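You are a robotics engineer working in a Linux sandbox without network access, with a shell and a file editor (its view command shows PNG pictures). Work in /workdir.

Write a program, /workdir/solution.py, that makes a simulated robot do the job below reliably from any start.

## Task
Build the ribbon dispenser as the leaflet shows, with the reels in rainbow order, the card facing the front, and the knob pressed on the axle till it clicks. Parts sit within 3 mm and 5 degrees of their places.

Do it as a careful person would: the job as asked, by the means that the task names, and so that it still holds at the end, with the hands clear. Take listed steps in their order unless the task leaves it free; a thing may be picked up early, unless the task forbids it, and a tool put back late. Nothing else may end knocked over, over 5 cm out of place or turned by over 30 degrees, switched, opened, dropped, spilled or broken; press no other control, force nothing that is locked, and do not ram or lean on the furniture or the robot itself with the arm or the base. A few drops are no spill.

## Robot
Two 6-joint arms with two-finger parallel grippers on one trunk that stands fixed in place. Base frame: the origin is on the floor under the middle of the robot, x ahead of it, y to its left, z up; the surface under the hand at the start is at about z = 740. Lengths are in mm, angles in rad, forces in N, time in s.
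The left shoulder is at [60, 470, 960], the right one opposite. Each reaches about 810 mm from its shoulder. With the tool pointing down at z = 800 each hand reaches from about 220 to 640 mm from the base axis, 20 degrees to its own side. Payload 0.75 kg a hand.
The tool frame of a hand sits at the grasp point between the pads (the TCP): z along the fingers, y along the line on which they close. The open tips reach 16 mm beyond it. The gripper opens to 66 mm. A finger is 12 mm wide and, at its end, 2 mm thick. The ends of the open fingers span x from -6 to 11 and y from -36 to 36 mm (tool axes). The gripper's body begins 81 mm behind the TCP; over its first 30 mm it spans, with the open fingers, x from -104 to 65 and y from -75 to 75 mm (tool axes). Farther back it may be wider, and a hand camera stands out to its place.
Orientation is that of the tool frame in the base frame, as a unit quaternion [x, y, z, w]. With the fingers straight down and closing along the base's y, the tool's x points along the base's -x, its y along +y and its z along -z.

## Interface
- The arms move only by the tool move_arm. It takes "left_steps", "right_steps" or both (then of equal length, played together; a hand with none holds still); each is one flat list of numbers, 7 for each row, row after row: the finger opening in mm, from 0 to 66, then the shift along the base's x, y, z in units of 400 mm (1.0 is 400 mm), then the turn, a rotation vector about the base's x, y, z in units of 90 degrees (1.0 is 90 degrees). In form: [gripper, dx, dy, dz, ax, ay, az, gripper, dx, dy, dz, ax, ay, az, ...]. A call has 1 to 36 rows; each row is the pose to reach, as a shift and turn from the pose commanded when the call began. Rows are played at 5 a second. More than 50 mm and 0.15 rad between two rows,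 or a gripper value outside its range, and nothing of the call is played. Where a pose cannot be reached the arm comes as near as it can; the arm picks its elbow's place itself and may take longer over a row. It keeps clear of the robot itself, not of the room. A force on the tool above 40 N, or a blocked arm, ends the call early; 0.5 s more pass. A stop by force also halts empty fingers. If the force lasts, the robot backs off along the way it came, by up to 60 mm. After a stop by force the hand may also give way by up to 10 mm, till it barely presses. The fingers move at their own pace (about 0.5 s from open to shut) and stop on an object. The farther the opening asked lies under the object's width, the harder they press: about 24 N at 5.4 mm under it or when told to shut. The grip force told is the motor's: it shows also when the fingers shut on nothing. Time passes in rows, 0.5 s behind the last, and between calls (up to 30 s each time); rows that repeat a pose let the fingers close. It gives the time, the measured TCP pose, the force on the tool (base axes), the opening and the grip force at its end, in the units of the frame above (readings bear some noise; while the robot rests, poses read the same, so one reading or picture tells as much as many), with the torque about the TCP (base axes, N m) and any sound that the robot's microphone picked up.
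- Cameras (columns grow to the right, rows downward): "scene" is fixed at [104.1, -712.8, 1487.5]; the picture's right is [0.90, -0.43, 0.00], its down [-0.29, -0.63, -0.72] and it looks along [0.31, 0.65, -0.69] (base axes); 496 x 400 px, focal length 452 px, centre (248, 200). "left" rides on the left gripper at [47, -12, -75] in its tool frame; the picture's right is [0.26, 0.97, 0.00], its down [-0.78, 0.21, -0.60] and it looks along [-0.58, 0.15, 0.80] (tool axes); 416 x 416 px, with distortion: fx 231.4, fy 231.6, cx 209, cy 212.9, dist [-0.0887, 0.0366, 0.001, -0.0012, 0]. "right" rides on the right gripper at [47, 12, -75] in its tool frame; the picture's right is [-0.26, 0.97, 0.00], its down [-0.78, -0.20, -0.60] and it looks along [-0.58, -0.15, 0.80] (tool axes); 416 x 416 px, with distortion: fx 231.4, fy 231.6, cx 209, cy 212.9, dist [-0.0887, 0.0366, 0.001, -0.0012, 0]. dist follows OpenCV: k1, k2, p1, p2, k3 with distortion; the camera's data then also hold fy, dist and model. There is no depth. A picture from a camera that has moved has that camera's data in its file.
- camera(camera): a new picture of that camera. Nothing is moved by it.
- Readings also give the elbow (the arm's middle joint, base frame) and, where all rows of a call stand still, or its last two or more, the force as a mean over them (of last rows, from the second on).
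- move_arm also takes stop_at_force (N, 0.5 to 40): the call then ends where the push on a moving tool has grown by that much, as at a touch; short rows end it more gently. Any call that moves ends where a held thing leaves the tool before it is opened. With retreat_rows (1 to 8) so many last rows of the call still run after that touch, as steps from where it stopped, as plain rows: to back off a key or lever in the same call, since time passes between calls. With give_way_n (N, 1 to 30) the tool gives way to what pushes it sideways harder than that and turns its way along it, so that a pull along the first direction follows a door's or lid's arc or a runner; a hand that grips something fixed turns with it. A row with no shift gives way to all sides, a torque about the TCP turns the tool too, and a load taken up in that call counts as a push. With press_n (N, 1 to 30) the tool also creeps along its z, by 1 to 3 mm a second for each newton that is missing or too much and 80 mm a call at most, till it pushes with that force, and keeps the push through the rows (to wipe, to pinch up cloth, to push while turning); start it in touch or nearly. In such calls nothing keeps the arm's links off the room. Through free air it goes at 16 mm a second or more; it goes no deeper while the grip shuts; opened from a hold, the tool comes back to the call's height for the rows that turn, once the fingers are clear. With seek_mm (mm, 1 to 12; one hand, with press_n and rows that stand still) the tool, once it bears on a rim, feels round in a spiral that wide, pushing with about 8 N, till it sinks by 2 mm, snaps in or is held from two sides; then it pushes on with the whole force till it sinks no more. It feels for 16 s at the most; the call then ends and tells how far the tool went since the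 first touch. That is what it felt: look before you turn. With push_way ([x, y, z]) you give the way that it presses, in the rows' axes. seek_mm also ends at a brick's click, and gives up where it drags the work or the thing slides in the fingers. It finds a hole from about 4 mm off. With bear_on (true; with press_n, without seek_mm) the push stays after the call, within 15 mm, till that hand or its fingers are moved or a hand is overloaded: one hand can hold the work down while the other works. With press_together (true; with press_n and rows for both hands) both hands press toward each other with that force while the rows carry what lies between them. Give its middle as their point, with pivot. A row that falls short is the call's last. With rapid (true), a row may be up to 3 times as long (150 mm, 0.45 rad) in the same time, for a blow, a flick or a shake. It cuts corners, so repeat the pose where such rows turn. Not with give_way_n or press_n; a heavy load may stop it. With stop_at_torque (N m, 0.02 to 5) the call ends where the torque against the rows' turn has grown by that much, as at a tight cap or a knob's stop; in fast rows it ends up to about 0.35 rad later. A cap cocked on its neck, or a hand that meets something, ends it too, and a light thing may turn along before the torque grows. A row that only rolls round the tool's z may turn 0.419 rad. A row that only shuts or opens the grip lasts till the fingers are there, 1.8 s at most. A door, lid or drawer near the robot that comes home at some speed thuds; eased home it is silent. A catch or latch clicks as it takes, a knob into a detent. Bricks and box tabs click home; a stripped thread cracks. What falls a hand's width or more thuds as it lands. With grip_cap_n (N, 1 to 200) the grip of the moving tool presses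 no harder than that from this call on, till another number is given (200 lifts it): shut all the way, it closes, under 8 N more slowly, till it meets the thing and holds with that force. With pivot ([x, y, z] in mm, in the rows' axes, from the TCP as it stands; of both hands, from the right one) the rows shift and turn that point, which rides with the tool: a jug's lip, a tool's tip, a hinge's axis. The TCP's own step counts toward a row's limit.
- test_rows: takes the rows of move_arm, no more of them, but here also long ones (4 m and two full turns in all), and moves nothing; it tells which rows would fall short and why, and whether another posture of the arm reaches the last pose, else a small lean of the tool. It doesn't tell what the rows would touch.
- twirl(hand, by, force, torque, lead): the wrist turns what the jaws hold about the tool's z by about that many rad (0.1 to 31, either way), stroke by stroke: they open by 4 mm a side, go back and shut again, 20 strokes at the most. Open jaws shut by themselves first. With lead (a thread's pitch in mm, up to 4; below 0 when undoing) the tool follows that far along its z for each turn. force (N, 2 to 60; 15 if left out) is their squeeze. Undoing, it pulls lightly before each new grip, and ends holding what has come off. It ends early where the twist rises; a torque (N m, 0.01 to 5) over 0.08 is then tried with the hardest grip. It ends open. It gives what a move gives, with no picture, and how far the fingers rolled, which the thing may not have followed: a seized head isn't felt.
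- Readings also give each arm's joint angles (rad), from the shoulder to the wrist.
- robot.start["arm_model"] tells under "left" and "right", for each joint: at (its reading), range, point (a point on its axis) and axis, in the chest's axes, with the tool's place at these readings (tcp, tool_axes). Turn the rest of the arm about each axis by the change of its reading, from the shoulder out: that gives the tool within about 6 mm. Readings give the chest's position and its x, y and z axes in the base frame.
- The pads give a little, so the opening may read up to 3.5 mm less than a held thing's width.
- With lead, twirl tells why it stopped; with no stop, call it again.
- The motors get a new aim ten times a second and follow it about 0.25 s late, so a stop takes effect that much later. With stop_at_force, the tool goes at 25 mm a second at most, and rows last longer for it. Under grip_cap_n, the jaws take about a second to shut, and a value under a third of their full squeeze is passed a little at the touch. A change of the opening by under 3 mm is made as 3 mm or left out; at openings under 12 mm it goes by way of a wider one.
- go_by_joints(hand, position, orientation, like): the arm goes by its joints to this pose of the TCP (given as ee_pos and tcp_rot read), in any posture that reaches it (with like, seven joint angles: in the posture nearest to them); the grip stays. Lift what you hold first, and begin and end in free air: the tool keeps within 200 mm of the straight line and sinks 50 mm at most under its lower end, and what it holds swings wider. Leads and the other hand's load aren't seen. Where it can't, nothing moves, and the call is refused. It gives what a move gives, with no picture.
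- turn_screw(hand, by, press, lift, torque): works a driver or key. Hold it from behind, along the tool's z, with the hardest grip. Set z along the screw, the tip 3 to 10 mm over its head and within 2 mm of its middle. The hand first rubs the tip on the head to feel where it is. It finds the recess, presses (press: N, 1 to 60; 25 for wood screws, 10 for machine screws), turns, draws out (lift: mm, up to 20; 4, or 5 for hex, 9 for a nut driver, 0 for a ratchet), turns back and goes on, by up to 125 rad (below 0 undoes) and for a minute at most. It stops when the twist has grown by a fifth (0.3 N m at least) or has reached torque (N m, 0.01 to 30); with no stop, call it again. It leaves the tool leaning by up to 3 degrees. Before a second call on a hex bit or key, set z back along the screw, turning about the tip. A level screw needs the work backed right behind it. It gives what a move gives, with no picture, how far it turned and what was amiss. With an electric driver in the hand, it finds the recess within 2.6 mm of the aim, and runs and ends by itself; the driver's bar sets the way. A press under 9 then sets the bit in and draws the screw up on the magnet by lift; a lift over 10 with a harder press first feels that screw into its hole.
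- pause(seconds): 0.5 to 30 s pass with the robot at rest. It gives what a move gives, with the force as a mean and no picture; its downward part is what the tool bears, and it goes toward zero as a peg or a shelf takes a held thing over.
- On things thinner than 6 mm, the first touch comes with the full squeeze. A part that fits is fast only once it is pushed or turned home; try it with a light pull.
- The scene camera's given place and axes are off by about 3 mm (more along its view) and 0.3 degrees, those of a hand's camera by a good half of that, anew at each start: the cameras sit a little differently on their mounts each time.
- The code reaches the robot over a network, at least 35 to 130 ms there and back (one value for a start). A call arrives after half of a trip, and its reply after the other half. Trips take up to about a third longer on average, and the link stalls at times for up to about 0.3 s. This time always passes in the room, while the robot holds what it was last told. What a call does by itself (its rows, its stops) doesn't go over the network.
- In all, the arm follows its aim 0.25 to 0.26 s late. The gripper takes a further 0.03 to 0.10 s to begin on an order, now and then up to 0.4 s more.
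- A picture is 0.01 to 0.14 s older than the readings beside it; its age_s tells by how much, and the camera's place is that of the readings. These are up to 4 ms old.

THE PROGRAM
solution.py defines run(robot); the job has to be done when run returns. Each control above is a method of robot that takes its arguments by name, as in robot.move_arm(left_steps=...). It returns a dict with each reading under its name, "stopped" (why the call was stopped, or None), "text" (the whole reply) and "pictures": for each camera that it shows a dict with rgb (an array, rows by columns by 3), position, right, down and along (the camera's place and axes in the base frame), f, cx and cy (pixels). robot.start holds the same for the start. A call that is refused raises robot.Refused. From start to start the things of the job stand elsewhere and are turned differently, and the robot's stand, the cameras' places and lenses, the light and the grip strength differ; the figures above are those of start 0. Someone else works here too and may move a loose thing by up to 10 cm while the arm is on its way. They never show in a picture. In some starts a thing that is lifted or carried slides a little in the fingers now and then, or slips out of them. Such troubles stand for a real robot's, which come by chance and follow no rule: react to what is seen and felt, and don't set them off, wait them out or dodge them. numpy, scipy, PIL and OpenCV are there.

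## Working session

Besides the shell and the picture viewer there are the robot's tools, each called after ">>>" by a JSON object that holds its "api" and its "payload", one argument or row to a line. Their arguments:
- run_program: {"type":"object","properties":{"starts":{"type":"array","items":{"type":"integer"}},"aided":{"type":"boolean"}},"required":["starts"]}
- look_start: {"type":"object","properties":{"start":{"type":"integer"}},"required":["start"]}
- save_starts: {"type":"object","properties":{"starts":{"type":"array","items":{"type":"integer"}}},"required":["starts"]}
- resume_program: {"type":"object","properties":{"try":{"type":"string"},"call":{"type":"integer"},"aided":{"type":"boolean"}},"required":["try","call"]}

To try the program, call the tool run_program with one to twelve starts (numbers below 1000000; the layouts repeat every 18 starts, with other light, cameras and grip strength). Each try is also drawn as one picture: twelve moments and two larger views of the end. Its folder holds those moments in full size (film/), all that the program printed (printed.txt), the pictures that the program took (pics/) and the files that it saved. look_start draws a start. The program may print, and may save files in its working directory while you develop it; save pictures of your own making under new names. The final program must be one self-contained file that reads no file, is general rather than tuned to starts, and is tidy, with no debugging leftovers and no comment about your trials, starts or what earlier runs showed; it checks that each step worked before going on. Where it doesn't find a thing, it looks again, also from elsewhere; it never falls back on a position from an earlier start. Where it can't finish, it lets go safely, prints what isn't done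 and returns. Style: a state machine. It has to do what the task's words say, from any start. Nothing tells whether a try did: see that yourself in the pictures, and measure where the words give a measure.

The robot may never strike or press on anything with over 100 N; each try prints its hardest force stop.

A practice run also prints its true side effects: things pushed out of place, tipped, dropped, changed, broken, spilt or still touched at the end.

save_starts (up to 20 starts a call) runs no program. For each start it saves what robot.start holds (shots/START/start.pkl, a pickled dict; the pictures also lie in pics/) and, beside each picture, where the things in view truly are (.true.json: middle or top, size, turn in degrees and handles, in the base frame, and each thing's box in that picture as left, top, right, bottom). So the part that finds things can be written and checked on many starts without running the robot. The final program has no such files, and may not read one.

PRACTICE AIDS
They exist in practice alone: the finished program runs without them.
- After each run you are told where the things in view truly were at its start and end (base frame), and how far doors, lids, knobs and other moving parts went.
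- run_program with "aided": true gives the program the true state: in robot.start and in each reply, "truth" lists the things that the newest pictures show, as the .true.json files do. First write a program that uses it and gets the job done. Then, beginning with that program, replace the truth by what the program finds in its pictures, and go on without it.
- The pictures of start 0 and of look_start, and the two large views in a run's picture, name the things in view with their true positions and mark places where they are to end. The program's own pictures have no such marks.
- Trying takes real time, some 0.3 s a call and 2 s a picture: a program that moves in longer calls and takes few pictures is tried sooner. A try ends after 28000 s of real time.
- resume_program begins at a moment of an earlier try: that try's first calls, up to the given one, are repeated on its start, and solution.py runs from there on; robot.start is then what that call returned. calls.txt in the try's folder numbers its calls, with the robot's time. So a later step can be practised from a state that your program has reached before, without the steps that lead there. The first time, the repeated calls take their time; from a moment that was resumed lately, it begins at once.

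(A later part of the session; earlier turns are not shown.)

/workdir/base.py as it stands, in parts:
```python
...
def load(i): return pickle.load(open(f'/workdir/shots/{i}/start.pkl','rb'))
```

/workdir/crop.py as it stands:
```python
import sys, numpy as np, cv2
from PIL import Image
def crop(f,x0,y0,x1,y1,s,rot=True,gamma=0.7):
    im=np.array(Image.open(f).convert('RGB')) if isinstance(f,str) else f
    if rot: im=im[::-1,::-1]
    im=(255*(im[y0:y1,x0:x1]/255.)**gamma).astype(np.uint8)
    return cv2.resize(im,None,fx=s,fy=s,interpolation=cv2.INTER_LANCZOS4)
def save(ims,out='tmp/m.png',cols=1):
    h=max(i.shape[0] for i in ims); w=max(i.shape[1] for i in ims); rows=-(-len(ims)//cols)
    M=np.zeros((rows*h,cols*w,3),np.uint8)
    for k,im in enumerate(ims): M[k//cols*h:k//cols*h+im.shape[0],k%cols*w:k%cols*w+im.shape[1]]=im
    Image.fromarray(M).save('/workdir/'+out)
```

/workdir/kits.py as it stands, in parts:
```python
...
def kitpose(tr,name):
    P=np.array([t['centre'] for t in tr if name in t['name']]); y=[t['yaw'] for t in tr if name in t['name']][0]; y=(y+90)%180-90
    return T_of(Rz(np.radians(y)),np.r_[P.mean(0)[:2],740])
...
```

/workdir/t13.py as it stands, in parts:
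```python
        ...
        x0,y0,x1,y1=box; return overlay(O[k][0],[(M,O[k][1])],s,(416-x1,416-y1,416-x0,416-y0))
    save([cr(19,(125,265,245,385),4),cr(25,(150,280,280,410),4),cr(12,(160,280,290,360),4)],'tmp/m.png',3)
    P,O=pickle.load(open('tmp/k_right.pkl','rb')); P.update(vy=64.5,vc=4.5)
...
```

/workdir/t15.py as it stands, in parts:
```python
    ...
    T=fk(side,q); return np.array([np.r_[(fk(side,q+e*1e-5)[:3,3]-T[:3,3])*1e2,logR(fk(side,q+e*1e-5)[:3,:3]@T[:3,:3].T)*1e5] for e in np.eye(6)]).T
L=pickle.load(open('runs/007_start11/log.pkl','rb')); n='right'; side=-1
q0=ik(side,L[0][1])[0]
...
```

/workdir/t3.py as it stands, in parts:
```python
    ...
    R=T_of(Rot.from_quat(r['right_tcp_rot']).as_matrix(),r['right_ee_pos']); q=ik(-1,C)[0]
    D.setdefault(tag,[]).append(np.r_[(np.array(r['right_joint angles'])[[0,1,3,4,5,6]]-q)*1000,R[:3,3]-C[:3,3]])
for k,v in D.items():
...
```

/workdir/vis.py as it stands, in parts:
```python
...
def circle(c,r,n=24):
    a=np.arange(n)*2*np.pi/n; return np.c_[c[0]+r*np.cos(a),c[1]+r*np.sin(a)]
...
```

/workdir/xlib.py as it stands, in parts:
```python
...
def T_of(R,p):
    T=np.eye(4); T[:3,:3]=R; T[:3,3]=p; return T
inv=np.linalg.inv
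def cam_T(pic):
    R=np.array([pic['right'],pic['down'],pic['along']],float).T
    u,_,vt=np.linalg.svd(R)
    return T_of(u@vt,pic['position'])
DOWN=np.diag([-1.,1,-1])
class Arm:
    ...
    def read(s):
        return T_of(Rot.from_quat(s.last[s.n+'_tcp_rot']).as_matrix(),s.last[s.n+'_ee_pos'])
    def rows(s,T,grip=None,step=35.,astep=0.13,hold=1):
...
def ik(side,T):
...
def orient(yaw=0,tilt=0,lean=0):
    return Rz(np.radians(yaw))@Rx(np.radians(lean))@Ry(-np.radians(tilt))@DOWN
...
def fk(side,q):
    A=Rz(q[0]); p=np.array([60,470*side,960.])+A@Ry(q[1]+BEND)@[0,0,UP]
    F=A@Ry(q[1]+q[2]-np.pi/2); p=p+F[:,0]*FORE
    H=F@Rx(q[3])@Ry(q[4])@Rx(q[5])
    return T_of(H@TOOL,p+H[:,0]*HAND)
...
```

```bash
cd /workdir && cat > t16.py <<'E'
from xlib import *
np.set_printoptions(suppress=True,linewidth=200,precision=1)
def readT(r,n): return T_of(Rot.from_quat(r[n+'_tcp_rot']).as_matrix(),r[n+'_ee_pos'])
L=pickle.load(open('runs/007_start11/log.pkl','rb')); n='right'; side=-1
q0=ik(side,L[0][1])[0]
J=np.array([r[n+'_joint angles'] for _,_,r in L])[:,[0,1,3,4,5,6]]; Q=np.array([ik(side,readT(r,n))[0] for _,_,r in L]); C=np.array([ik(side,c)[0] for _,c,r in L])
print(J[0]*1e3,Q[0]*1e3); sg=np.array([1,1,-1,1,1,1.]); sg=np.sign([np.corrcoef(J[:,j],Q[:,j])[0,1] for j in range(6)]); print(sg)
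D=J*sg-Q; print(D.mean(0)*1e3,D.std(0)*1e3)
import matplotlib; matplotlib.use('Agg'); import matplotlib.pyplot as plt
f,a=plt.subplots(6,1,figsize=(15,13))
for j in range(6): a[j].plot((C[:,j]-q0[j])*1e3,'k'); a[j].plot((Q[:,j]-q0[j])*1e3,'r.-'); a[j].plot((J[:,j]*sg[j]-D[:,j].mean()-q0[j])*1e3,'b.-'); a[j].grid()
plt.tight_layout(); plt.savefig('tmp/m.png',dpi=100)
E
python3 t16.py
```

```text
[ 771.  536. 1326. -124. 1150.  819.] [ 771.   534.1 1327.4 -123.6 1149.3  818.3]
[1. 1. 1. 1. 1. 1.]
[-0.1  1.6 -1.9  0.9  0.8 -1.3] [0.6 0.7 1.4 1.  1.5 1.5]Traceback (most recent call last):
  File "/workdir/t16.py", line 9, in <module>
    import matplotlib; matplotlib.use('Agg'); import matplotlib.pyplot as plt
    ^^^^^^^^^^^^^^^^^
ModuleNotFoundError: No module named 'matplotlib'
```

View /workdir/tmp/m.png

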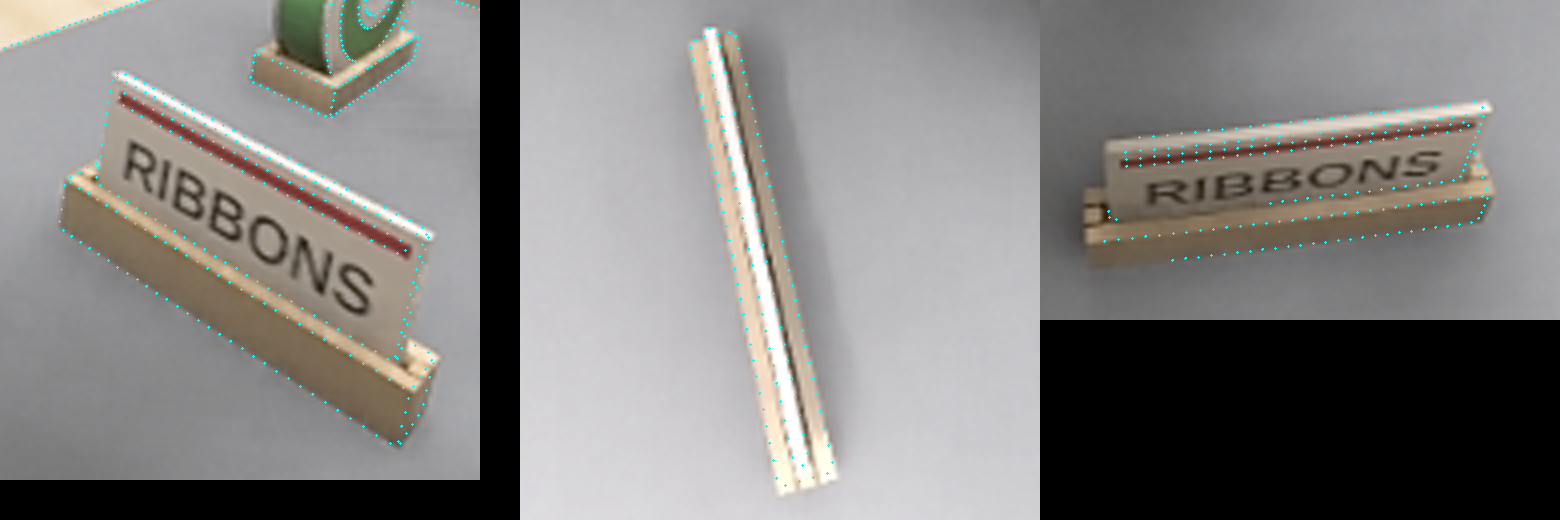

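```bash
cd /workdir && cat > plot.py <<'E'
import numpy as np, cv2
from PIL import Image
def plot(panels,out='tmp/m.png',w=1400,h=190):
    ims=[]
    for title,series in panels:
        im=np.full((h,w,3),255,np.uint8); lo=min(np.min(s) for s in series); hi=max(np.max(s) for s in series)+1e-9; n=max(len(s) for s in series)
        Y=lambda v:int(h-8-(v-lo)/(hi-lo)*(h-16)); st=10**np.floor(np.log10((hi-lo)/1.5)); st=st/2 if (hi-lo)/st<4 else st
        for g in np.arange(np.ceil(lo/st),hi/st)*st: cv2.line(im,(0,Y(g)),(w,Y(g)),(220,220,220)); cv2.putText(im,'%g'%round(g,4),(0,Y(g)),0,.35,(0,0,0))
        for s,c in zip(series,[(0,0,0),(255,0,0),(0,0,255),(0,160,0),(200,120,0),(200,0,200)]):
            P=np.array([(40+k*(w-50)//max(n-1,1),Y(v)) for k,v in enumerate(s)]); cv2.polylines(im,[P],False,c,1,16)
            for p in P: cv2.circle(im,tuple(int(x) for x in p),2,c,-1)
        cv2.putText(im,title,(50,14),0,.5,(0,0,0)); im[-1]=0; ims.append(im)
    Image.fromarray(np.vstack(ims)).save('/workdir/'+out)
E
sed -i '/matplotlib/,$d' t16.py; cat >> t16.py <<'E'
from plot import plot
plot([('joint %d'%j,[(C[:,j]-q0[j])*1e3,(Q[:,j]-q0[j])*1e3,(J[:,j]-q0[j])*1e3]) for j in range(6)])
E
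python3 t16.py
```

```text
[ 771.  536. 1326. -124. 1150.  819.] [ 771.   534.1 1327.4 -123.6 1149.3  818.3]
[1. 1. 1. 1. 1. 1.]
[-0.1  1.6 -1.9  0.9  0.8 -1.3] [0.6 0.7 1.4 1.  1.5 1.5]
```

View /workdir/tmp/m.png

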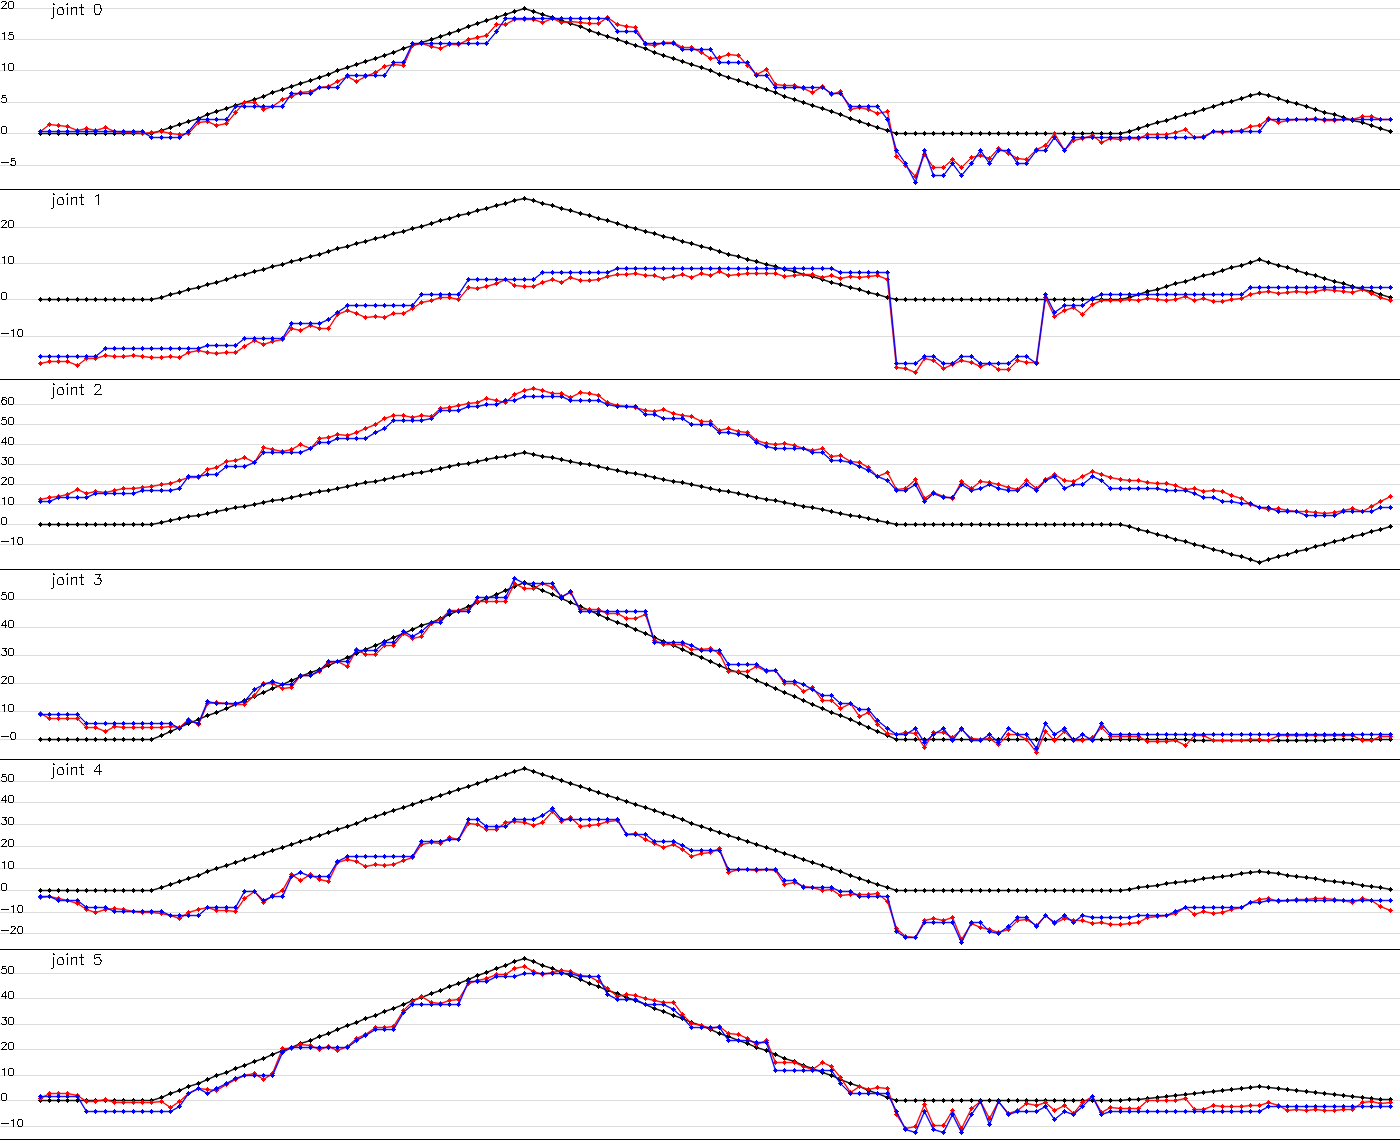

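```bash
cd /workdir && cat > t17.py <<'E'
from xlib import *
from kits import kitpose
np.set_printoptions(suppress=True,linewidth=200,precision=0)
SH={1:np.array([60,470,960.]),-1:np.array([60,-470,960.])}
def need(side,P,head,tilts,lever=218):
    "P (...,3) fingertip; head heading angle; returns best wrist distance for each tilt"
    t=np.radians(tilts)[:,None]; 
    w=np.stack([P[...,0]-lever*np.sin(t)*np.cos(head),P[...,1]-lever*np.sin(t)*np.sin(head),P[...,2]+lever*np.cos(t)],-1)-SH[side]
    d=np.linalg.norm(w,axis=-1); return np.where(np.hypot(w[...,0],w[...,1])<200,999,d)
def corners(T,x0,x1,y0,y1): return np.array([(T@[x,y,0,1])[:2] for x,y in ((x0,y0),(x1,y0),(x1,y1),(x0,y1))])
import sys
TM=float(sys.argv[1])
for i in range(18):
    tr=json.load(open(f'shots/{i}/pics/000_scene.true.json'))['things']; KL=kitpose(tr,'reel'); KR=kitpose(tr,'divider'); st=[t for t in tr if 'stand' in t['name']][0]
    CL=corners(KL,-178.5,101.5,-135,145); CR=corners(KR,-230,50,-140,140); xe=min(CL[:,0].min(),CR[:,0].min())
    X,Y,A=[a.ravel() for a in np.meshgrid(np.arange(xe+55,xe+230,5.),np.arange(-250,250,5.),np.radians(np.arange(-180,180,5.)))]
    at=lambda x,y,z:np.c_[X+x*np.cos(A)-y*np.sin(A),Y+x*np.sin(A)+y*np.cos(A),X*0+740+z]
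    ok_=np.ones(len(X),bool)
    for x in (-108,108):
        for y in (-55,55):
            p=at(x,y,0); ok_&=(p[:,0]>xe)&(((p-KL[:3,3])@KL[:3,1])<-135-8)&(((p-KR[:3,3])@KR[:3,1])>148)
    X,Y,A=X[ok_],Y[ok_],A[ok_]; T=np.arange(-20,TM+1,5.); D={}
    D['reel']=np.max([np.min([need(1,at(x,21,50),A+s*np.pi/2,T) for s in (1,-1)],(0,1)) for x in (-87.5,87.5)],0)
    pk=np.max([need(-1,(KR@[0,y,62,1])[None,:3],0,T) for y in (-114,114)],0)
    D['div']=np.max([np.min([np.maximum(pk,need(-1,at(x,21,68),A+s*np.pi/2,T)) for s in (1,-1)],(0,1)) for x in (-75,75)],0)
    D['axle']=np.max([need(-1,at(x,21,35),A+np.pi,T) for x in (115,350)],0)[T>=0].min(0)
    D['knob']=need(1,at(-135,21,35),A,T)[T>=0].min(0)
    D['bar']=np.min([need(-1,at(0,-25,28),A+s,T) for s in (0,np.pi)],(0,1))
    D['card']=np.min([need(1,at(0,-47,32),A+s,T) for s in (0,np.pi)],(0,1))
    W=np.max(list(D.values()),0); k=W.argmin(); k9=np.where(np.abs(A+np.pi/2)<.01,W,9999).argmin()
    print(i,'from',st['centre'][:2],st['yaw'],'xe',round(xe),'best',np.array([X[k],Y[k],np.degrees(A[k])]),{n:round(v[k]) for n,v in D.items()},'| -90:',round(W[k9]),'| yaws ok',np.unique(np.degrees(A[W<590]).round())[[0,-1]] if (W<590).any() else None,(W<590).sum())
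E
python3 t17.py 45
```

```text
0 from [409.0, -47.0] 149.0 xe 286 best [346.   5. -90.] {'reel': 574, 'div': 571, 'axle': 371, 'knob': 355, 'bar': 415, 'card': 394} | -90: 574 | yaws ok [-115.  -75.] 231
1 from [499.0, -89.0] -166.0 xe 332 best [ 432.  -90. -115.] {'reel': 622, 'div': 578, 'axle': 341, 'knob': 599, 'bar': 381, 'card': 563} | -90: 663 | yaws ok None 0
2 from [435.0, -125.0] -22.0 xe 289 best [ 404.  -85. -120.] {'reel': 594, 'div': 581, 'axle': 412, 'knob': 597, 'bar': 362, 'card': 551} | -90: 652 | yaws ok None 0
3 from [503.0, -91.0] -154.0 xe 339 best [ 439.  -80. -115.] {'reel': 614, 'div': 590, 'axle': 327, 'knob': 600, 'bar': 393, 'card': 561} | -90: 661 | yaws ok None 0
4 from [540.0, -135.0] -82.0 xe 346 best [ 451. -125. -120.] {'reel': 647, 'div': 570, 'axle': 374, 'knob': 659, 'bar': 370, 'card': 613} | -90: 701 | yaws ok None 0
5 from [514.0, 79.0] 3.0 xe 334 best [399.  20. -85.] {'reel': 589, 'div': 588, 'axle': 445, 'knob': 372, 'bar': 469, 'card': 411} | -90: 590 | yaws ok [-85. -85.] 1
6 from [444.0, -39.0] -62.0 xe 283 best [ 358.  -20. -100.] {'reel': 574, 'div': 576, 'axle': 328, 'knob': 425, 'bar': 392, 'card': 433} | -90: 587 | yaws ok [-110.  -90.] 88
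7 from [412.0, -81.0] 105.0 xe 234 best [ 309.  -20. -100.] {'reel': 563, 'div': 562, 'axle': 368, 'knob': 383, 'bar': 363, 'card': 403} | -90: 582 | yaws ok [-115.  -90.] 307
8 from [437.0, -110.0] 54.0 xe 282 best [ 402.  -80. -120.] {'reel': 589, 'div': 584, 'axle': 414, 'knob': 594, 'bar': 365, 'card': 547} | -90: 650 | yaws ok None 0
9 from [484.0, -16.0] 57.0 xe 298 best [363.  -5. -95.] {'reel': 574, 'div': 579, 'axle': 360, 'knob': 398, 'bar': 412, 'card': 418} | -90: 582 | yaws ok [-115.  -90.] 64
10 from [546.0, 30.0] -159.0 xe 386 best [446.   5. -90.] {'reel': 608, 'div': 605, 'axle': 457, 'knob': 444, 'bar': 484, 'card': 461} | -90: 608 | yaws ok None 0
11 from [409.0, 12.0] 161.0 xe 233 best [288.   5. -90.] {'reel': 561, 'div': 558, 'axle': 324, 'knob': 306, 'bar': 381, 'card': 361} | -90: 561 | yaws ok [-175.  -70.] 846
12 from [478.0, 65.0] 34.0 xe 331 best [421.  65. -70.] {'reel': 596, 'div': 598, 'axle': 558, 'knob': 311, 'bar': 547, 'card': 384} | -90: 637 | yaws ok None 0
13 from [385.0, -105.0] 38.0 xe 233 best [ 408.  -90. -120.] {'reel': 600, 'div': 579, 'axle': 412, 'knob': 604, 'bar': 362, 'card': 558} | -90: 641 | yaws ok None 0
14 from [425.0, -132.0] 55.0 xe 292 best [ 412. -105. -120.] {'reel': 615, 'div': 567, 'axle': 405, 'knob': 615, 'bar': 354, 'card': 572} | -90: 672 | yaws ok None 0
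15 from [512.0, -54.0] -11.0 xe 382 best [ 457.  -25. -100.] {'reel': 612, 'div': 610, 'axle': 412, 'knob': 515, 'bar': 458, 'card': 506} | -90: 629 | yaws ok None 0
16 from [444.0, 34.0] -56.0 xe 294 best [359.  20. -85.] {'reel': 576, 'div': 576, 'axle': 411, 'knob': 337, 'bar': 442, 'card': 385} | -90: 578 | yaws ok [-95. -75.] 75
17 from [493.0, -130.0] 162.0 xe 346 best [ 446.  -95. -115.] {'reel': 631, 'div': 581, 'axle': 317, 'knob': 613, 'bar': 388, 'card': 576} | -90: 677 | yaws ok None 0
```

```bash
mkdir -p /workdir/src && cd /workdir/src && cat > a_geometry.py <<'E'
"""Builds the ribbon dispenser with two arms and their hand cameras.

Everything is found by fitting edge models of the parts to the pictures.  The same pictures calibrate the
arms.  A state machine takes the leaflet's steps in order and checks each part where it has been put.
Lengths are in mm, angles in rad, poses are 4 x 4 matrices.
"""
from collections import namedtuple

import cv2
import numpy as np
from numpy.linalg import inv, norm
from scipy.optimize import linear_sum_assignment
from scipy.spatial import cKDTree
from scipy.spatial.transform import Rotation

TABLE = 740.0
DEG = np.pi / 180
X, Y, Z = np.eye(3)


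class Trouble(Exception):
    """A step did not work."""


# ---------------------------------------------------------------- geometry

def unit(v):
    return np.asarray(v, float) / norm(v)


def pose(rotation=None, position=(0, 0, 0)):
    T = np.eye(4)
    if rotation is not None:
        T[:3, :3] = rotation
    T[:3, 3] = position
    return T


def shift(x=0.0, y=0.0, z=0.0):
    return pose(None, (x, y, z))


def turn(vector):
    return pose(cv2.Rodrigues(np.array(vector, float))[0])


def flat_pose(x, y, yaw, z=TABLE):
    return shift(x, y, z) @ turn(Z * yaw)


def yaw_of(T):
    return np.arctan2(T[1, 0], T[0, 0])


def wrapped(angle):
    return (angle + np.pi) % (2 * np.pi) - np.pi


def rotation_vector(T):
    return Rotation.from_matrix(T[:3, :3]).as_rotvec()


def motion(d):
    """The pose that turns by d[:3] and shifts by d[3:]."""
    return shift(*d[3:]) @ turn(d[:3])


def difference(A, B):
    """The d with B = A @ motion(d)."""
    D = inv(A) @ B
    return np.r_[rotation_vector(D), D[:3, 3]]


def between(A, B, share):
    return A @ motion(difference(A, B) * share)


def apply(T, points):
    return np.asarray(points, float) @ T[:3, :3].T + T[:3, 3]


def spread(turns, shifts):
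    """The covariance of a pose, from standard deviations in degrees and mm."""
    return np.diag(np.r_[np.ones(3) * turns * DEG, np.ones(3) * shifts] ** 2)


def hand_turn(heading, tilt):
    """Fingers down and tilted towards the heading, which is also where the camera looks."""
    return turn(Z * heading) @ turn(Y * (np.pi - tilt))


# ---------------------------------------------------------------- kinematics of an arm

UPPER_ARM, FOREARM, WRIST_TO_TCP, ELBOW_BEND = 305.9, 300.0, 199.7, 0.1974
JOINT_LOW = np.array([-3.05, -1.81, 0.04, -3.05, 0.25, -3.05])
JOINT_HIGH = np.array([3.05, 1.22, 3.10, 3.05, 2.19, 3.05])
FLANGE = turn(Y * np.pi / 2)


def shoulder(side):
    return np.array([60.0, 470.0 * side, 960.0])


def forward(side, q):
    elbow = shift(*shoulder(side)) @ turn(Z * q[0]) @ turn(Y * (q[1] + ELBOW_BEND)) @ shift(z=UPPER_ARM)
    wrist = elbow @ turn(Y * (q[2] - ELBOW_BEND - np.pi / 2)) @ shift(FOREARM)
    return wrist @ turn(X * q[3]) @ turn(Y * q[4]) @ turn(X * q[5]) @ shift(WRIST_TO_TCP) @ FLANGE


def inverse(side, T):
    """The joints that put the TCP at T, and how far the wrist is then from the shoulder."""
    wrist = T[:3, 3] - WRIST_TO_TCP * T[:3, 2] - shoulder(side)
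    stretch = norm(wrist)
    d = np.clip(stretch, 20, UPPER_ARM + FOREARM - 0.01)
    waist = np.arctan2(wrist[1], wrist[0])
    lean = np.arctan2(norm(wrist[:2]), wrist[2])
    upper = lean - np.arccos((UPPER_ARM ** 2 + d * d - FOREARM ** 2) / (2 * UPPER_ARM * d)) - ELBOW_BEND
    fore = lean + np.arccos((FOREARM ** 2 + d * d - UPPER_ARM ** 2) / (2 * FOREARM * d))
    M = (turn(Z * waist) @ turn(Y * (fore - np.pi / 2))).T @ T @ FLANGE.T
    return np.array([waist, upper, fore - upper, np.arctan2(M[1, 0], -M[2, 0]),
                     np.arccos(np.clip(M[0, 0], -1, 1)), np.arctan2(M[0, 1], M[0, 2])]), stretch


E
cat > b_shapes.py <<'E'
# ---------------------------------------------------------------- edge models

class Solid:
    """A convex body, lofted through rings of points."""

    def __init__(self, rings, smooth=False, drawn=True):
        rings = np.array(rings, float)
        m, n, _ = rings.shape
        self.corners = rings.reshape(-1, 3)
        faces = [range(n), range((m - 1) * n, m * n)]
        faces += [[a * n + i, a * n + (i + 1) % n, (a + 1) * n + (i + 1) % n, (a + 1) * n + i]
                  for a in range(m - 1) for i in range(n)]
        planes = []
        for face in faces:
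            p = self.corners[list(face)]
            middle = p.mean(0)
            normal = unit(np.cross(p - middle, np.roll(p, -1, 0) - middle).sum(0))
            normal *= np.sign(normal @ (middle - self.corners.mean(0)))
            planes.append(np.r_[normal, normal @ middle])
        self.planes = np.array(planes)
        normals = self.planes[:, :3]
        walls = normals[2:].reshape(m - 1, n, 3)
        self.edges = []
        for a in range(m if drawn else 0):
            for i in range(n):
                self.edges.append((rings[a, i], rings[a, (i + 1) % n], walls[a - 1, i] if a else normals[0],
                                   walls[a, i] if a < m - 1 else normals[1], False))
                if a < m - 1:
                    self.edges.append((rings[a, i], rings[a + 1, i], walls[a, i - 1], walls[a, i], smooth))


def ring(profile, axis, at):
    return np.insert(np.array(profile, float), axis, at, axis=1)


def rectangle(a0, a1, b0, b1):
    return [(a0, b0), (a1, b0), (a1, b1), (a0, b1)]


def circle(a, b, radius, n=32):
    angles = np.arange(n) * 2 * np.pi / n
    return np.c_[np.cos(angles), np.sin(angles)] * radius * (1 + 3.3 / n ** 2) + (a, b)


def mirrored(half, middle=0.0):
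    return [(middle + a, b) for a, b in half] + [(middle - a, b) for a, b in half[::-1]]


def prism(profile, axis, low, high):
    return Solid([ring(profile, axis, low), ring(profile, axis, high)])


def box(x0, x1, y0, y1, z0, z1):
    return prism(rectangle(x0, x1, y0, y1), 2, z0, z1)


def block(x, y, half_x, half_y, z0, z1):
    return box(x - half_x, x + half_x, y - half_y, y + half_y, z0, z1)


def lathe(steps, axis=0, centre=(0, 0), n=32, drawn=True):
    return Solid([ring(circle(*centre, radius, n), axis, at) for at, radius in steps], True, drawn)


def marking(loop, normal):
    """The edges of a loop that is drawn on a face."""
    return [(a, b, normal, normal, False) for a, b in zip(loop, np.roll(loop, -1, 0))]


class Shape:
    """Points along the edges of a rigid thing, with the bodies that can hide them."""

    def __init__(self, solids, markings=(), step=2.0):
        rows = []
        for a, b, face1, face2, smooth in [e for s in solids for e in s.edges] + [e for m in markings for e in m]:
            n = max(1, round(norm(b - a) / step))
            rows += [np.r_[a + (b - a) * (k + 0.5) / n, unit(b - a), face1, face2, smooth] for k in range(n)]
        rows = np.array(rows)
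        self.points, self.along, self.face1, self.face2 = (rows[:, k:k + 3] for k in (0, 3, 6, 9))
        self.smooth = rows[:, 12] > 0
        self.planes = np.vstack([s.planes for s in solids]).astype(np.float32)
        self.first_plane = np.cumsum([0] + [len(s.planes) for s in solids[:-1]])
        corners = np.vstack([s.corners for s in solids])
        self.low, self.high = corners.min(0), corners.max(0)
        self.middle, self.radius = (self.low + self.high) / 2, norm(self.high - self.low) / 2
        self.corners = np.array(np.meshgrid(*zip(self.low, self.high))).reshape(3, -1).T

    def hides(self, eye, points, skin):
        """Which points lie behind the shape, shrunk by skin, as seen from the eye."""
        rays = points - eye
        near = norm(np.cross(rays, self.middle - eye), axis=1) < (self.radius + 2) * norm(rays, axis=1)
        slope = rays[near].astype(np.float32) @ self.planes[:, :3].T
        slope[np.abs(slope) < 1e-6] = 1e-6
        cut = (self.planes[:, 3] - skin - self.planes[:, :3] @ eye).astype(np.float32) / slope
        enter = np.maximum.reduceat(np.where(slope < 0, cut, 0), self.first_plane, axis=1)
        leave = np.minimum.reduceat(np.where(slope > 0, cut, 1), self.first_plane, axis=1)
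        near[near] = (np.maximum(enter, 0) < np.minimum(leave, 1)).any(1)
        return near


# The stand's x runs along the axle to the right, its y to the back; its origin is under its middle.
AXLE_Y, AXLE_Z, DECK, PLATE_IN, PLATE_OUT, PLATE_TOP = 21.0, 38.7, 13.7, 95.3, 105.3, 69.7
PITCH, PIN_X, PIN_Y, POST_TOP, SLOT_Y = 25.0, 100.0, -25.0, 27.5, -47.0
STAND_FEET, MAT_TOP = 1.5, 7.0


def stand_shape():
    solids = [block(0, 0, 107.6, 54.6, 0, DECK), block(0, SLOT_Y, 31.4, 4.3, DECK, 20.8)]
    markings = [marking(ring(rectangle(-29.3, 29.3, SLOT_Y - 2.1, SLOT_Y + 2.1), 2, 20.8), Z)]
    plate = mirrored([(30, DECK), (30, 49.5), (25, 61.6), (12, PLATE_TOP)], AXLE_Y)
    hole = circle(AXLE_Y, AXLE_Z, 4.5, 12)
    for s in (-1, 1):
        solids += [prism(plate, 0, s * PLATE_IN, s * PLATE_OUT),
                   block(0, AXLE_Y + s * 20.7, PLATE_IN, 2.15, DECK, 20.5),
                   block(s * PIN_X, PIN_Y, 5.9, 5.9, DECK, POST_TOP),
                   lathe([(POST_TOP, 2.4), (35.7, 2.4), (38.7, 1.5)], 2, (s * PIN_X, PIN_Y), 12)]
        markings += [marking(ring(hole, 0, s * PLATE_IN), -s * X), marking(ring(hole, 0, s * PLATE_OUT), s * X)]
        for x in np.arange(-3, 4) * PITCH + s * 3.3:
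            rib = [(x - 1.5, DECK), (x + 1.5, DECK), (x + 1.5, 22.2), (x, 24.7), (x - 1.5, 22.2)]
            solids.append(prism(rib, 1, AXLE_Y - 18.55, AXLE_Y + 18.55))
    return Shape(solids, markings)


def reel_shape():
    solids = [lathe([(-6, 24), (6, 24)], drawn=False)] + [lathe([(s * 5.95, 25), (s * 7.05, 25)]) for s in (-1, 1)]
    return Shape(solids, [marking(ring(circle(0, 0, radius, 24), 0, s * 7.05), s * X)
                          for radius in (19, 11, 7.9) for s in (-1, 1)])


def divider_shape():
    body = mirrored([(26, -16), (26, 16.8), (14.7, 36.7), (7.4, 45)])
    return Shape([prism(body, 0, -1.5, 1.5), box(-1.5, 1.5, -17.5, 17.5, -25, -16)],
                 [marking(ring(circle(0, 0, 5.8, 16), 0, s * 1.5), s * X) for s in (-1, 1)])


AXLE_LENGTH = 224.0
STAND, REEL, DIVIDER = stand_shape(), reel_shape(), divider_shape()
AXLE = Shape([lathe([(-AXLE_LENGTH, 1.4), (2.4 - AXLE_LENGTH, 3.8), (0, 3.8)]), lathe([(0, 10.9), (15.6, 10.9), (18, 8.2)])])
KNOB = Shape([lathe([(-20, 8.4), (-17.5, 11), (0, 11)])], [marking(ring(circle(0, 0, 4.4, 12), 0, 0), X)])
BAR = Shape([block(0, 0, 106, 6, 0, 8)], [marking(ring(circle(s * PIN_X, 0, 3, 12), 2, 8), Z) for s in (-1, 1)])
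CARD = Shape([block(0, 0, 27.5, 1, 0, 28)], [marking(ring(rectangle(-25.5, 25.5, 24, 26.1), 1, -1), -Y)])

# Each mat has the axes of a stand that faces the robot.  The homes are where the parts lie on it.
REEL_HOMES = [shift(x, y, 32) for y in (-47.5, 47.5) for x in (-90, -30, 30, 90)]
DIVIDER_HOMES = [shift(38 * k, 0, 32) for k in range(-3, 4)]
KNOB_HOME, CARD_HOME = shift(75, -132.8, 18.1), shift(-60.6, -133.5, MAT_TOP)
AXLE_HOME, BAR_HOME = shift(103, -90.6, 23.2), shift(0, -165, 15.9)
LEFT_MAT = Shape([box(-144.9, 134.8, -178.4, 101.3, 0, MAT_TOP), block(-60.6, -133.5, 31.4, 4, MAT_TOP, 15.9)]
                 + [block(65, -132.8 + s * 11, 6.8, 1.5, MAT_TOP, 10.1) for s in (-1, 1)]
                 + [block(*home[:2, 3], 10.8, 22, MAT_TOP, 14) for home in REEL_HOMES], step=3)
RIGHT_MAT = Shape([box(-139.8, 139.8, -229.8, 49.8, 0, MAT_TOP)]
                  + [block(*home[:2, 3], 4.65, 21.5, MAT_TOP, 15.9) for home in DIVIDER_HOMES]
                  + [block(x, -90.6, 4, 7.1, MAT_TOP, 24.3) for x in (-69.8, 60)]
                  + [block(x, -165, 3.9, 11.9, MAT_TOP, 15.9) for x in (-60, 60)], step=3)

# The hand's frame has the tool's axes, with its origin between the finger tips.
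CAMERA_MOUNT = {1: motion([-0.5442, -0.4186, 1.2641, 46.7, -13, -93.6]),
                -1: motion([-0.4484, -0.5827, 1.7593, 46.7, 13, -93.6])}
TCP_TO_TIPS = shift(0.5, 0, 18)
FINGER_EDGES = np.array([[[-1.98, -0.45, -1.94], [-24.26, 5.76, -63.47]], [[3.35, -0.25, 0.43], [-3.41, -0.14, -0.62]],
                         [[5.46, -0.03, -0.54], [13.85, 18.22, -42.31]], [[0.9, 1.67, -20.43], [-14.88, 6.0, -64.54]]])
FINGER_BARS = [[(4, 0.5), (-3.6, 0), (-10, -18), (8.5, -18)], [(-1, -17), (-10, -17), (-28, -72), (-18, -72)],
               [(8.5, -17), (-2.5, -17), (6, -59), (15, -51)], [(15, -50), (6, -58), (14, -76), (29, -72), (27, -60)],
               [(-28, -68), (22, -68), (22, -80), (-40, -90)]]


def finger_edges(opening):
    """Points on the fingers' outlines, and the edges' directions there."""
    points, along = [], []
    for s in (-1, 1):
        for a, b in (FINGER_EDGES + Y * opening / 2) * (1, s, 1):
            n = round(norm(b - a) / 2)
            points += [a + (b - a) * (k + 0.5) / n for k in range(n)]
            along += [unit(b - a)] * n
    return np.array(points), np.array(along)


def finger_bodies(opening):
    """The fingers as convex clouds of points."""
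    share = np.linspace(0, 1, 6)[:, None, None]
    for s in (-1, 1):
        for bar in FINGER_BARS:
            corners = np.array([(x, s * (opening / 2 + y), z) for x, z in bar for y in (-0.1 * z - 0.4, 1 - 0.42 * z)])
            yield (corners * share + np.roll(corners, 2, 0) * (1 - share)).reshape(-1, 3)


E
cat > c_vision.py <<'E'
# ---------------------------------------------------------------- pictures

Edges = namedtuple('Edges', 'points along')
Fit = namedtuple('Fit', 'pose cov score count')


class Picture:
    """A camera's picture.  Its methods take poses in the camera's frame."""

    def __init__(self, data):
        self.image = np.asarray(data['rgb'], np.float32)
        self.size = np.array(self.image.shape[1::-1])
        self.focal = np.array([data['f'], data.get('fy', data['f'])])
        self.centre = np.array([data['cx'], data['cy']], float)
        self.lens = np.array(data.get('dist', np.zeros(5)), float)
        u, _, vt = np.linalg.svd(np.array([data['right'], data['down'], data['along']], float).T)
        self.read_pose = pose(u @ vt, data['position'])
        self.blocked = np.zeros(self.image.shape[:2], bool)
        self.fields = {}

    def project(self, points):
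        depth = np.maximum(points[..., 2], 1)
        x, y = points[..., 0] / depth, points[..., 1] / depth
        k1, k2, p1, p2 = self.lens[:4]
        r = np.minimum(x * x + y * y, 3)
        gain = 1 + r * (k1 + k2 * r)
        return np.stack([x * gain + 2 * p1 * x * y + p2 * (r + 2 * x * x),
                         y * gain + 2 * p2 * x * y + p1 * (r + 2 * y * y)], -1) * self.focal + self.centre

    def sample(self, pixels):
        pixels = pixels.astype(np.float32)
        return cv2.remap(self.image, pixels[..., 0], pixels[..., 1], cv2.INTER_CUBIC, borderMode=cv2.BORDER_REPLICATE)

    def block(self, clouds):
        mask = np.zeros(self.blocked.shape, np.uint8)
        for cloud in clouds:
            cv2.fillConvexPoly(mask, cv2.convexHull(np.rint(self.project(cloud)).astype(np.int32)), 1)
        self.blocked |= cv2.dilate(mask, np.ones((7, 7))) > 0

    def clear(self, points):
        """Which points lie in the picture, and not on the fingers."""
        pixels = self.project(points)
        inside = (points[..., 2] > 20) & (pixels > 5).all(-1) & (pixels < self.size - 6).all(-1)
        index = np.rint(np.clip(pixels, 0, self.size - 1)).astype(int)
        return inside & ~self.blocked[index[..., 1], index[..., 0]]

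    def visible(self, members, T, others=()):
        """The edges of a group of (shape, pose in the group) that show, with the group at T."""
        bodies = [(shape, T @ place, 0.15) for shape, place in members] + [(shape, at, -1.0) for shape, at in others]
        points, along = [], []
        for shape, place in members:
            at = T @ place
            view = inv(at)[:3, 3] - shape.points
            view /= norm(view, axis=1)[:, None]
            a, b = (shape.face1 * view).sum(1), (shape.face2 * view).sum(1)
            shown = np.where(shape.smooth, a * b < 0, np.maximum(a, b) > 0.03) & self.clear(apply(at, shape.points))
            points.append(apply(place, shape.points[shown]))
            along.append(shape.along[shown] @ place[:3, :3].T)
        points, along = np.vstack(points), np.vstack(along)
        for shape, at, skin in bodies:
            shown = ~shape.hides(inv(at)[:3, 3], apply(inv(at) @ T, points), skin)
            points, along = points[shown], along[shown]
        return Edges(points, along)

    def measure(self, edges, T, reach):
        """How far each edge lies beside its image, how much that counts, and how it changes with the pose."""
        at = apply(T, edges.points)
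        pixels = self.project(at)
        tangent = (self.project(at + 0.2 * edges.along @ T[:3, :3].T) - pixels) * 5
        length = norm(tangent, axis=1)
        tangent /= length[:, None] + 1e-9
        normal = tangent[:, ::-1] * (-1, 1)
        steps = np.arange(-reach - 1.5, reach + 1.6, 0.5)
        line = pixels[:, None] + normal[:, None] * steps[:, None]
        profile = sum(self.sample(line + tangent[:, None] * side) for side in (-1, 0, 1)) / 3
        slope = norm(profile[:, 4:] - profile[:, :-4] + profile[:, 3:-1] - profile[:, 1:-3], axis=2) / 2
        a, b, c = slope[:, :-2], slope[:, 1:-1], slope[:, 2:]
        strength = np.where((b > a) & (b >= c), b / (0.06 * norm(profile[:, 3:-3], axis=2) + 5), 0)
        offsets = steps[3:-3] + 0.5 * np.clip((a - c) / (2 * (a - 2 * b + c) - 1e-6), -0.5, 0.5)
        best = np.arange(len(at)), (np.minimum(strength, 3) * np.exp(-(offsets / reach) ** 2)).argmax(1)
        weight = np.minimum(length, 1)
        i, j = cKDTree(pixels).query_pairs(3.6, output_type='ndarray').T
        gap = np.abs(((pixels[i] - pixels[j]) * normal[i]).sum(1))
        close = (np.abs((normal[i] * normal[j]).sum(1)) > 0.95) & (gap > 0.45) & (gap < 2.2)
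        weight[np.unique(np.r_[i[close], j[close]])] *= 0.3
        pull = np.stack([((self.project(at + 0.01 * axis) - pixels) * normal).sum(1) * 100 for axis in T[:3, :3].T], 1)
        return offsets[best], strength[best], weight, np.c_[np.cross(edges.points, pull), pull]

    def fit(self, edges_at, prior, cov, start=None, reaches=(5, 3, 2, 2)):
        """The likeliest pose, given the edges in the picture and a prior pose with its covariance."""
        T, stiffness = prior if start is None else start, inv(cov)
        for reach in reaches:
            edges = edges_at(T)
            if len(edges.points) < 12:
                return Fit(T, cov, 0.0, 0)
            offset, strength, weight, J = self.measure(edges, T, reach)
            trust = weight * np.clip(strength - 0.5, 0, 1) * 4 / (1 + weight.sum() / 30)
            away, d = difference(prior, T), np.zeros(6)
            for width in reach * np.array([1, 0.6, 0.4, 0.3]):
                weighted = J.T * trust / (1 + ((offset - J @ d) / width) ** 2) ** 2
                d = np.linalg.solve(weighted @ J + stiffness, weighted @ offset - stiffness @ away)
            T = T @ motion(d)
        found = (np.abs(offset - J @ d) < 1) & (strength > 1)
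        return Fit(T, inv(weighted @ J + stiffness), weight @ found / weight.sum(), weight.sum())

    def field(self, blur):
        """Edge directions as doubled angles, smeared by blur pixels."""
        if blur not in self.fields:
            smooth = cv2.GaussianBlur(self.image, (0, 0), 0.8)
            gx, gy = cv2.Sobel(smooth, -1, 1, 0) / 8, cv2.Sobel(smooth, -1, 0, 1) / 8
            doubled = np.dstack([(gx * gx - gy * gy).sum(2), (2 * gx * gy).sum(2)])
            doubled /= (norm(doubled, axis=2) + (0.04 * norm(smooth, axis=2) + 4) ** 2)[..., None]
            doubled[self.blocked] = 0
            doubled[[0, 1, 2, 3, -1]] = doubled[:, [0, -1]] = 0
            self.fields[blur] = cv2.GaussianBlur(doubled, (0, 0), blur)
        return self.fields[blur]

    def rate(self, edges, poses, blur):
        """How well the picture's edges run along the given ones, for each of many poses."""
        field, marks = self.field(blur), []
        points, along = edges.points.astype(np.float32), edges.along.astype(np.float32)
        for some in np.array_split(poses.astype(np.float32), len(poses) // 2000 + 1):
            rotation = some[:, :3, :3].transpose(0, 2, 1)
            at, way = points @ rotation + some[:, None, :3, 3], along @ rotation
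            pixels = self.project(at).astype(np.float32)
            seen = cv2.remap(field, pixels[..., 0], pixels[..., 1], cv2.INTER_LINEAR)
            u, v = (way[..., k] * at[..., 2] - way[..., 2] * at[..., k] for k in (0, 1))
            marks.append(((seen[..., 0] * (v * v - u * u) - seen[..., 1] * 2 * u * v) / (u * u + v * v + 1e-6)).mean(1))
        return np.concatenate(marks)

    def scan(self, edges, poses, count):
        """The best few of many poses that differ from each other, each improved by small random steps."""
        marks = self.rate(edges, poses, 3)
        order = np.argsort(-marks)[:600]
        places = self.project(np.stack([apply(T, edges.points[::8]) for T in poses[order]]))
        chosen = []
        for k in range(len(order)):
            if len(chosen) < 3 * count and all(norm(places[k] - places[j], axis=1).mean() > 7 for j in chosen):
                chosen.append(k)
        best, middle = poses[order[chosen]], shift(*edges.points.mean(0))
        size = norm(edges.points - middle[:3, 3], axis=1).mean()
        for blur in (3, 2, 1.2):
            step = blur * np.median(best[:, 2, 3]) / self.focal[0] * 0.7
            moves = middle @ scattered(np.eye(4), spread(min(step / size / DEG, 6), step), 150) @ inv(middle)
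            tried = best[:, None] @ moves
            marks = self.rate(edges, tried.reshape(-1, 4, 4), blur).reshape(len(best), -1)
            best = tried[np.arange(len(best)), marks.argmax(1)]
        return best[np.argsort(-marks.max(1))[:count]]


RANDOM = np.random.default_rng(0)


def scattered(T, cov, count):
    """T itself and random poses around it."""
    d = RANDOM.standard_normal((count, 6)) @ np.linalg.cholesky(cov).T
    d[0] = 0
    moves = np.tile(np.eye(4), (count, 1, 1))
    moves[:, :3, :3], moves[:, :3, 3] = Rotation.from_rotvec(d[:, :3]).as_matrix(), d[:, 3:]
    return T @ moves


def thinned(edges, count):
    """A few of the edge points, spread evenly."""
    distance, chosen = np.full(len(edges.points), np.inf), [0]
    while len(chosen) < min(count, len(edges.points)):
        distance = np.minimum(distance, norm(edges.points - edges.points[chosen[-1]], axis=1))
        chosen.append(distance.argmax())
    return Edges(edges.points[chosen], edges.along[chosen])


def top_edges(members):
    """The edges of a group that show from anywhere above it."""
    points, along = [], []
    for shape, place in members:
        up = place[2, :3]
        top = (np.maximum(shape.face1 @ up, shape.face2 @ up) > 0.7) & ~shape.smooth
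        top |= shape.smooth & ((shape.face1 @ up) * (shape.face2 @ up) <= 0) & (np.abs(shape.along @ up) < 0.3)
        top &= np.abs((shape.face1 - shape.face2) @ up) + ~shape.smooth > 1e-3
        points.append(apply(place, shape.points[top]))
        along.append(shape.along[top] @ place[:3, :3].T)
    return Edges(np.vstack(points), np.vstack(along))


E
cd /workdir && cat > t18.py <<'E'
import pickle,time,json
exec(''.join(open('src/'+f).read() for f in ('a_geometry.py','b_shapes.py','c_vision.py')))
import xlib
q=np.array([.3,.5,1.2,.4,1.,-.7]); print(np.abs(forward(1,q)-xlib.fk(1,q)).max(),inverse(1,forward(1,q)),np.abs(hand_turn(.3,.4)[:3,:3]-xlib.orient(.3/DEG,.4/DEG)).max())
from crop import save
L=pickle.load(open('runs/008_start17/log.pkl','rb')); H=[l for l in L if l[0]=='hand']; ims=[]
for k in (8,14,13,12,11,9):
    p=Picture(H[k][2]['pictures']['left']); g=H[k][3]['left_grip_width']; T0=inv(CAMERA_MOUNT[1]); E=Edges(*finger_edges(g))
    t=time.time(); f=p.fit(lambda T:E,T0,spread(.25,[1.5,1.5,4]),reaches=(9,7,5,3,2,2)); print(g,np.round(inv(f.pose)[:3,3]-CAMERA_MOUNT[1][:3,3],2),round(f.score,2),time.time()-t)
    if k==8: Tf=f.pose
    p.block([apply(Tf,c) for c in finger_bodies(g)])
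    im=(255*(p.image/255)**.5); im[p.blocked,0]=200; ims.append(im.astype(np.uint8)[::-1,::-1])
save(ims,cols=3)
E
python3 t18.py
```

```text
2.2737367544323206e-13 (array([ 0.3,  0.5,  1.2,  0.4,  1. , -0.7]), np.float64(531.3567607239615)) 1.1102230246251565e-16
65.9 [ 1.36  0.26 -5.24] 0.86 0.008178949356079102
45.9 [ 1.32  0.27 -5.12] 0.89 0.007685422897338867
30.0 [ 1.41  0.18 -5.2 ] 0.95 0.007466554641723633
20.0 [ 1.32  0.22 -4.93] 0.93 0.0073735713958740234
8.1 [ 0.74  0.59 -3.51] 0.91 0.007485151290893555
0.0 [ 0.46  1.46 -0.35] 0.44 0.007651805877685547
```

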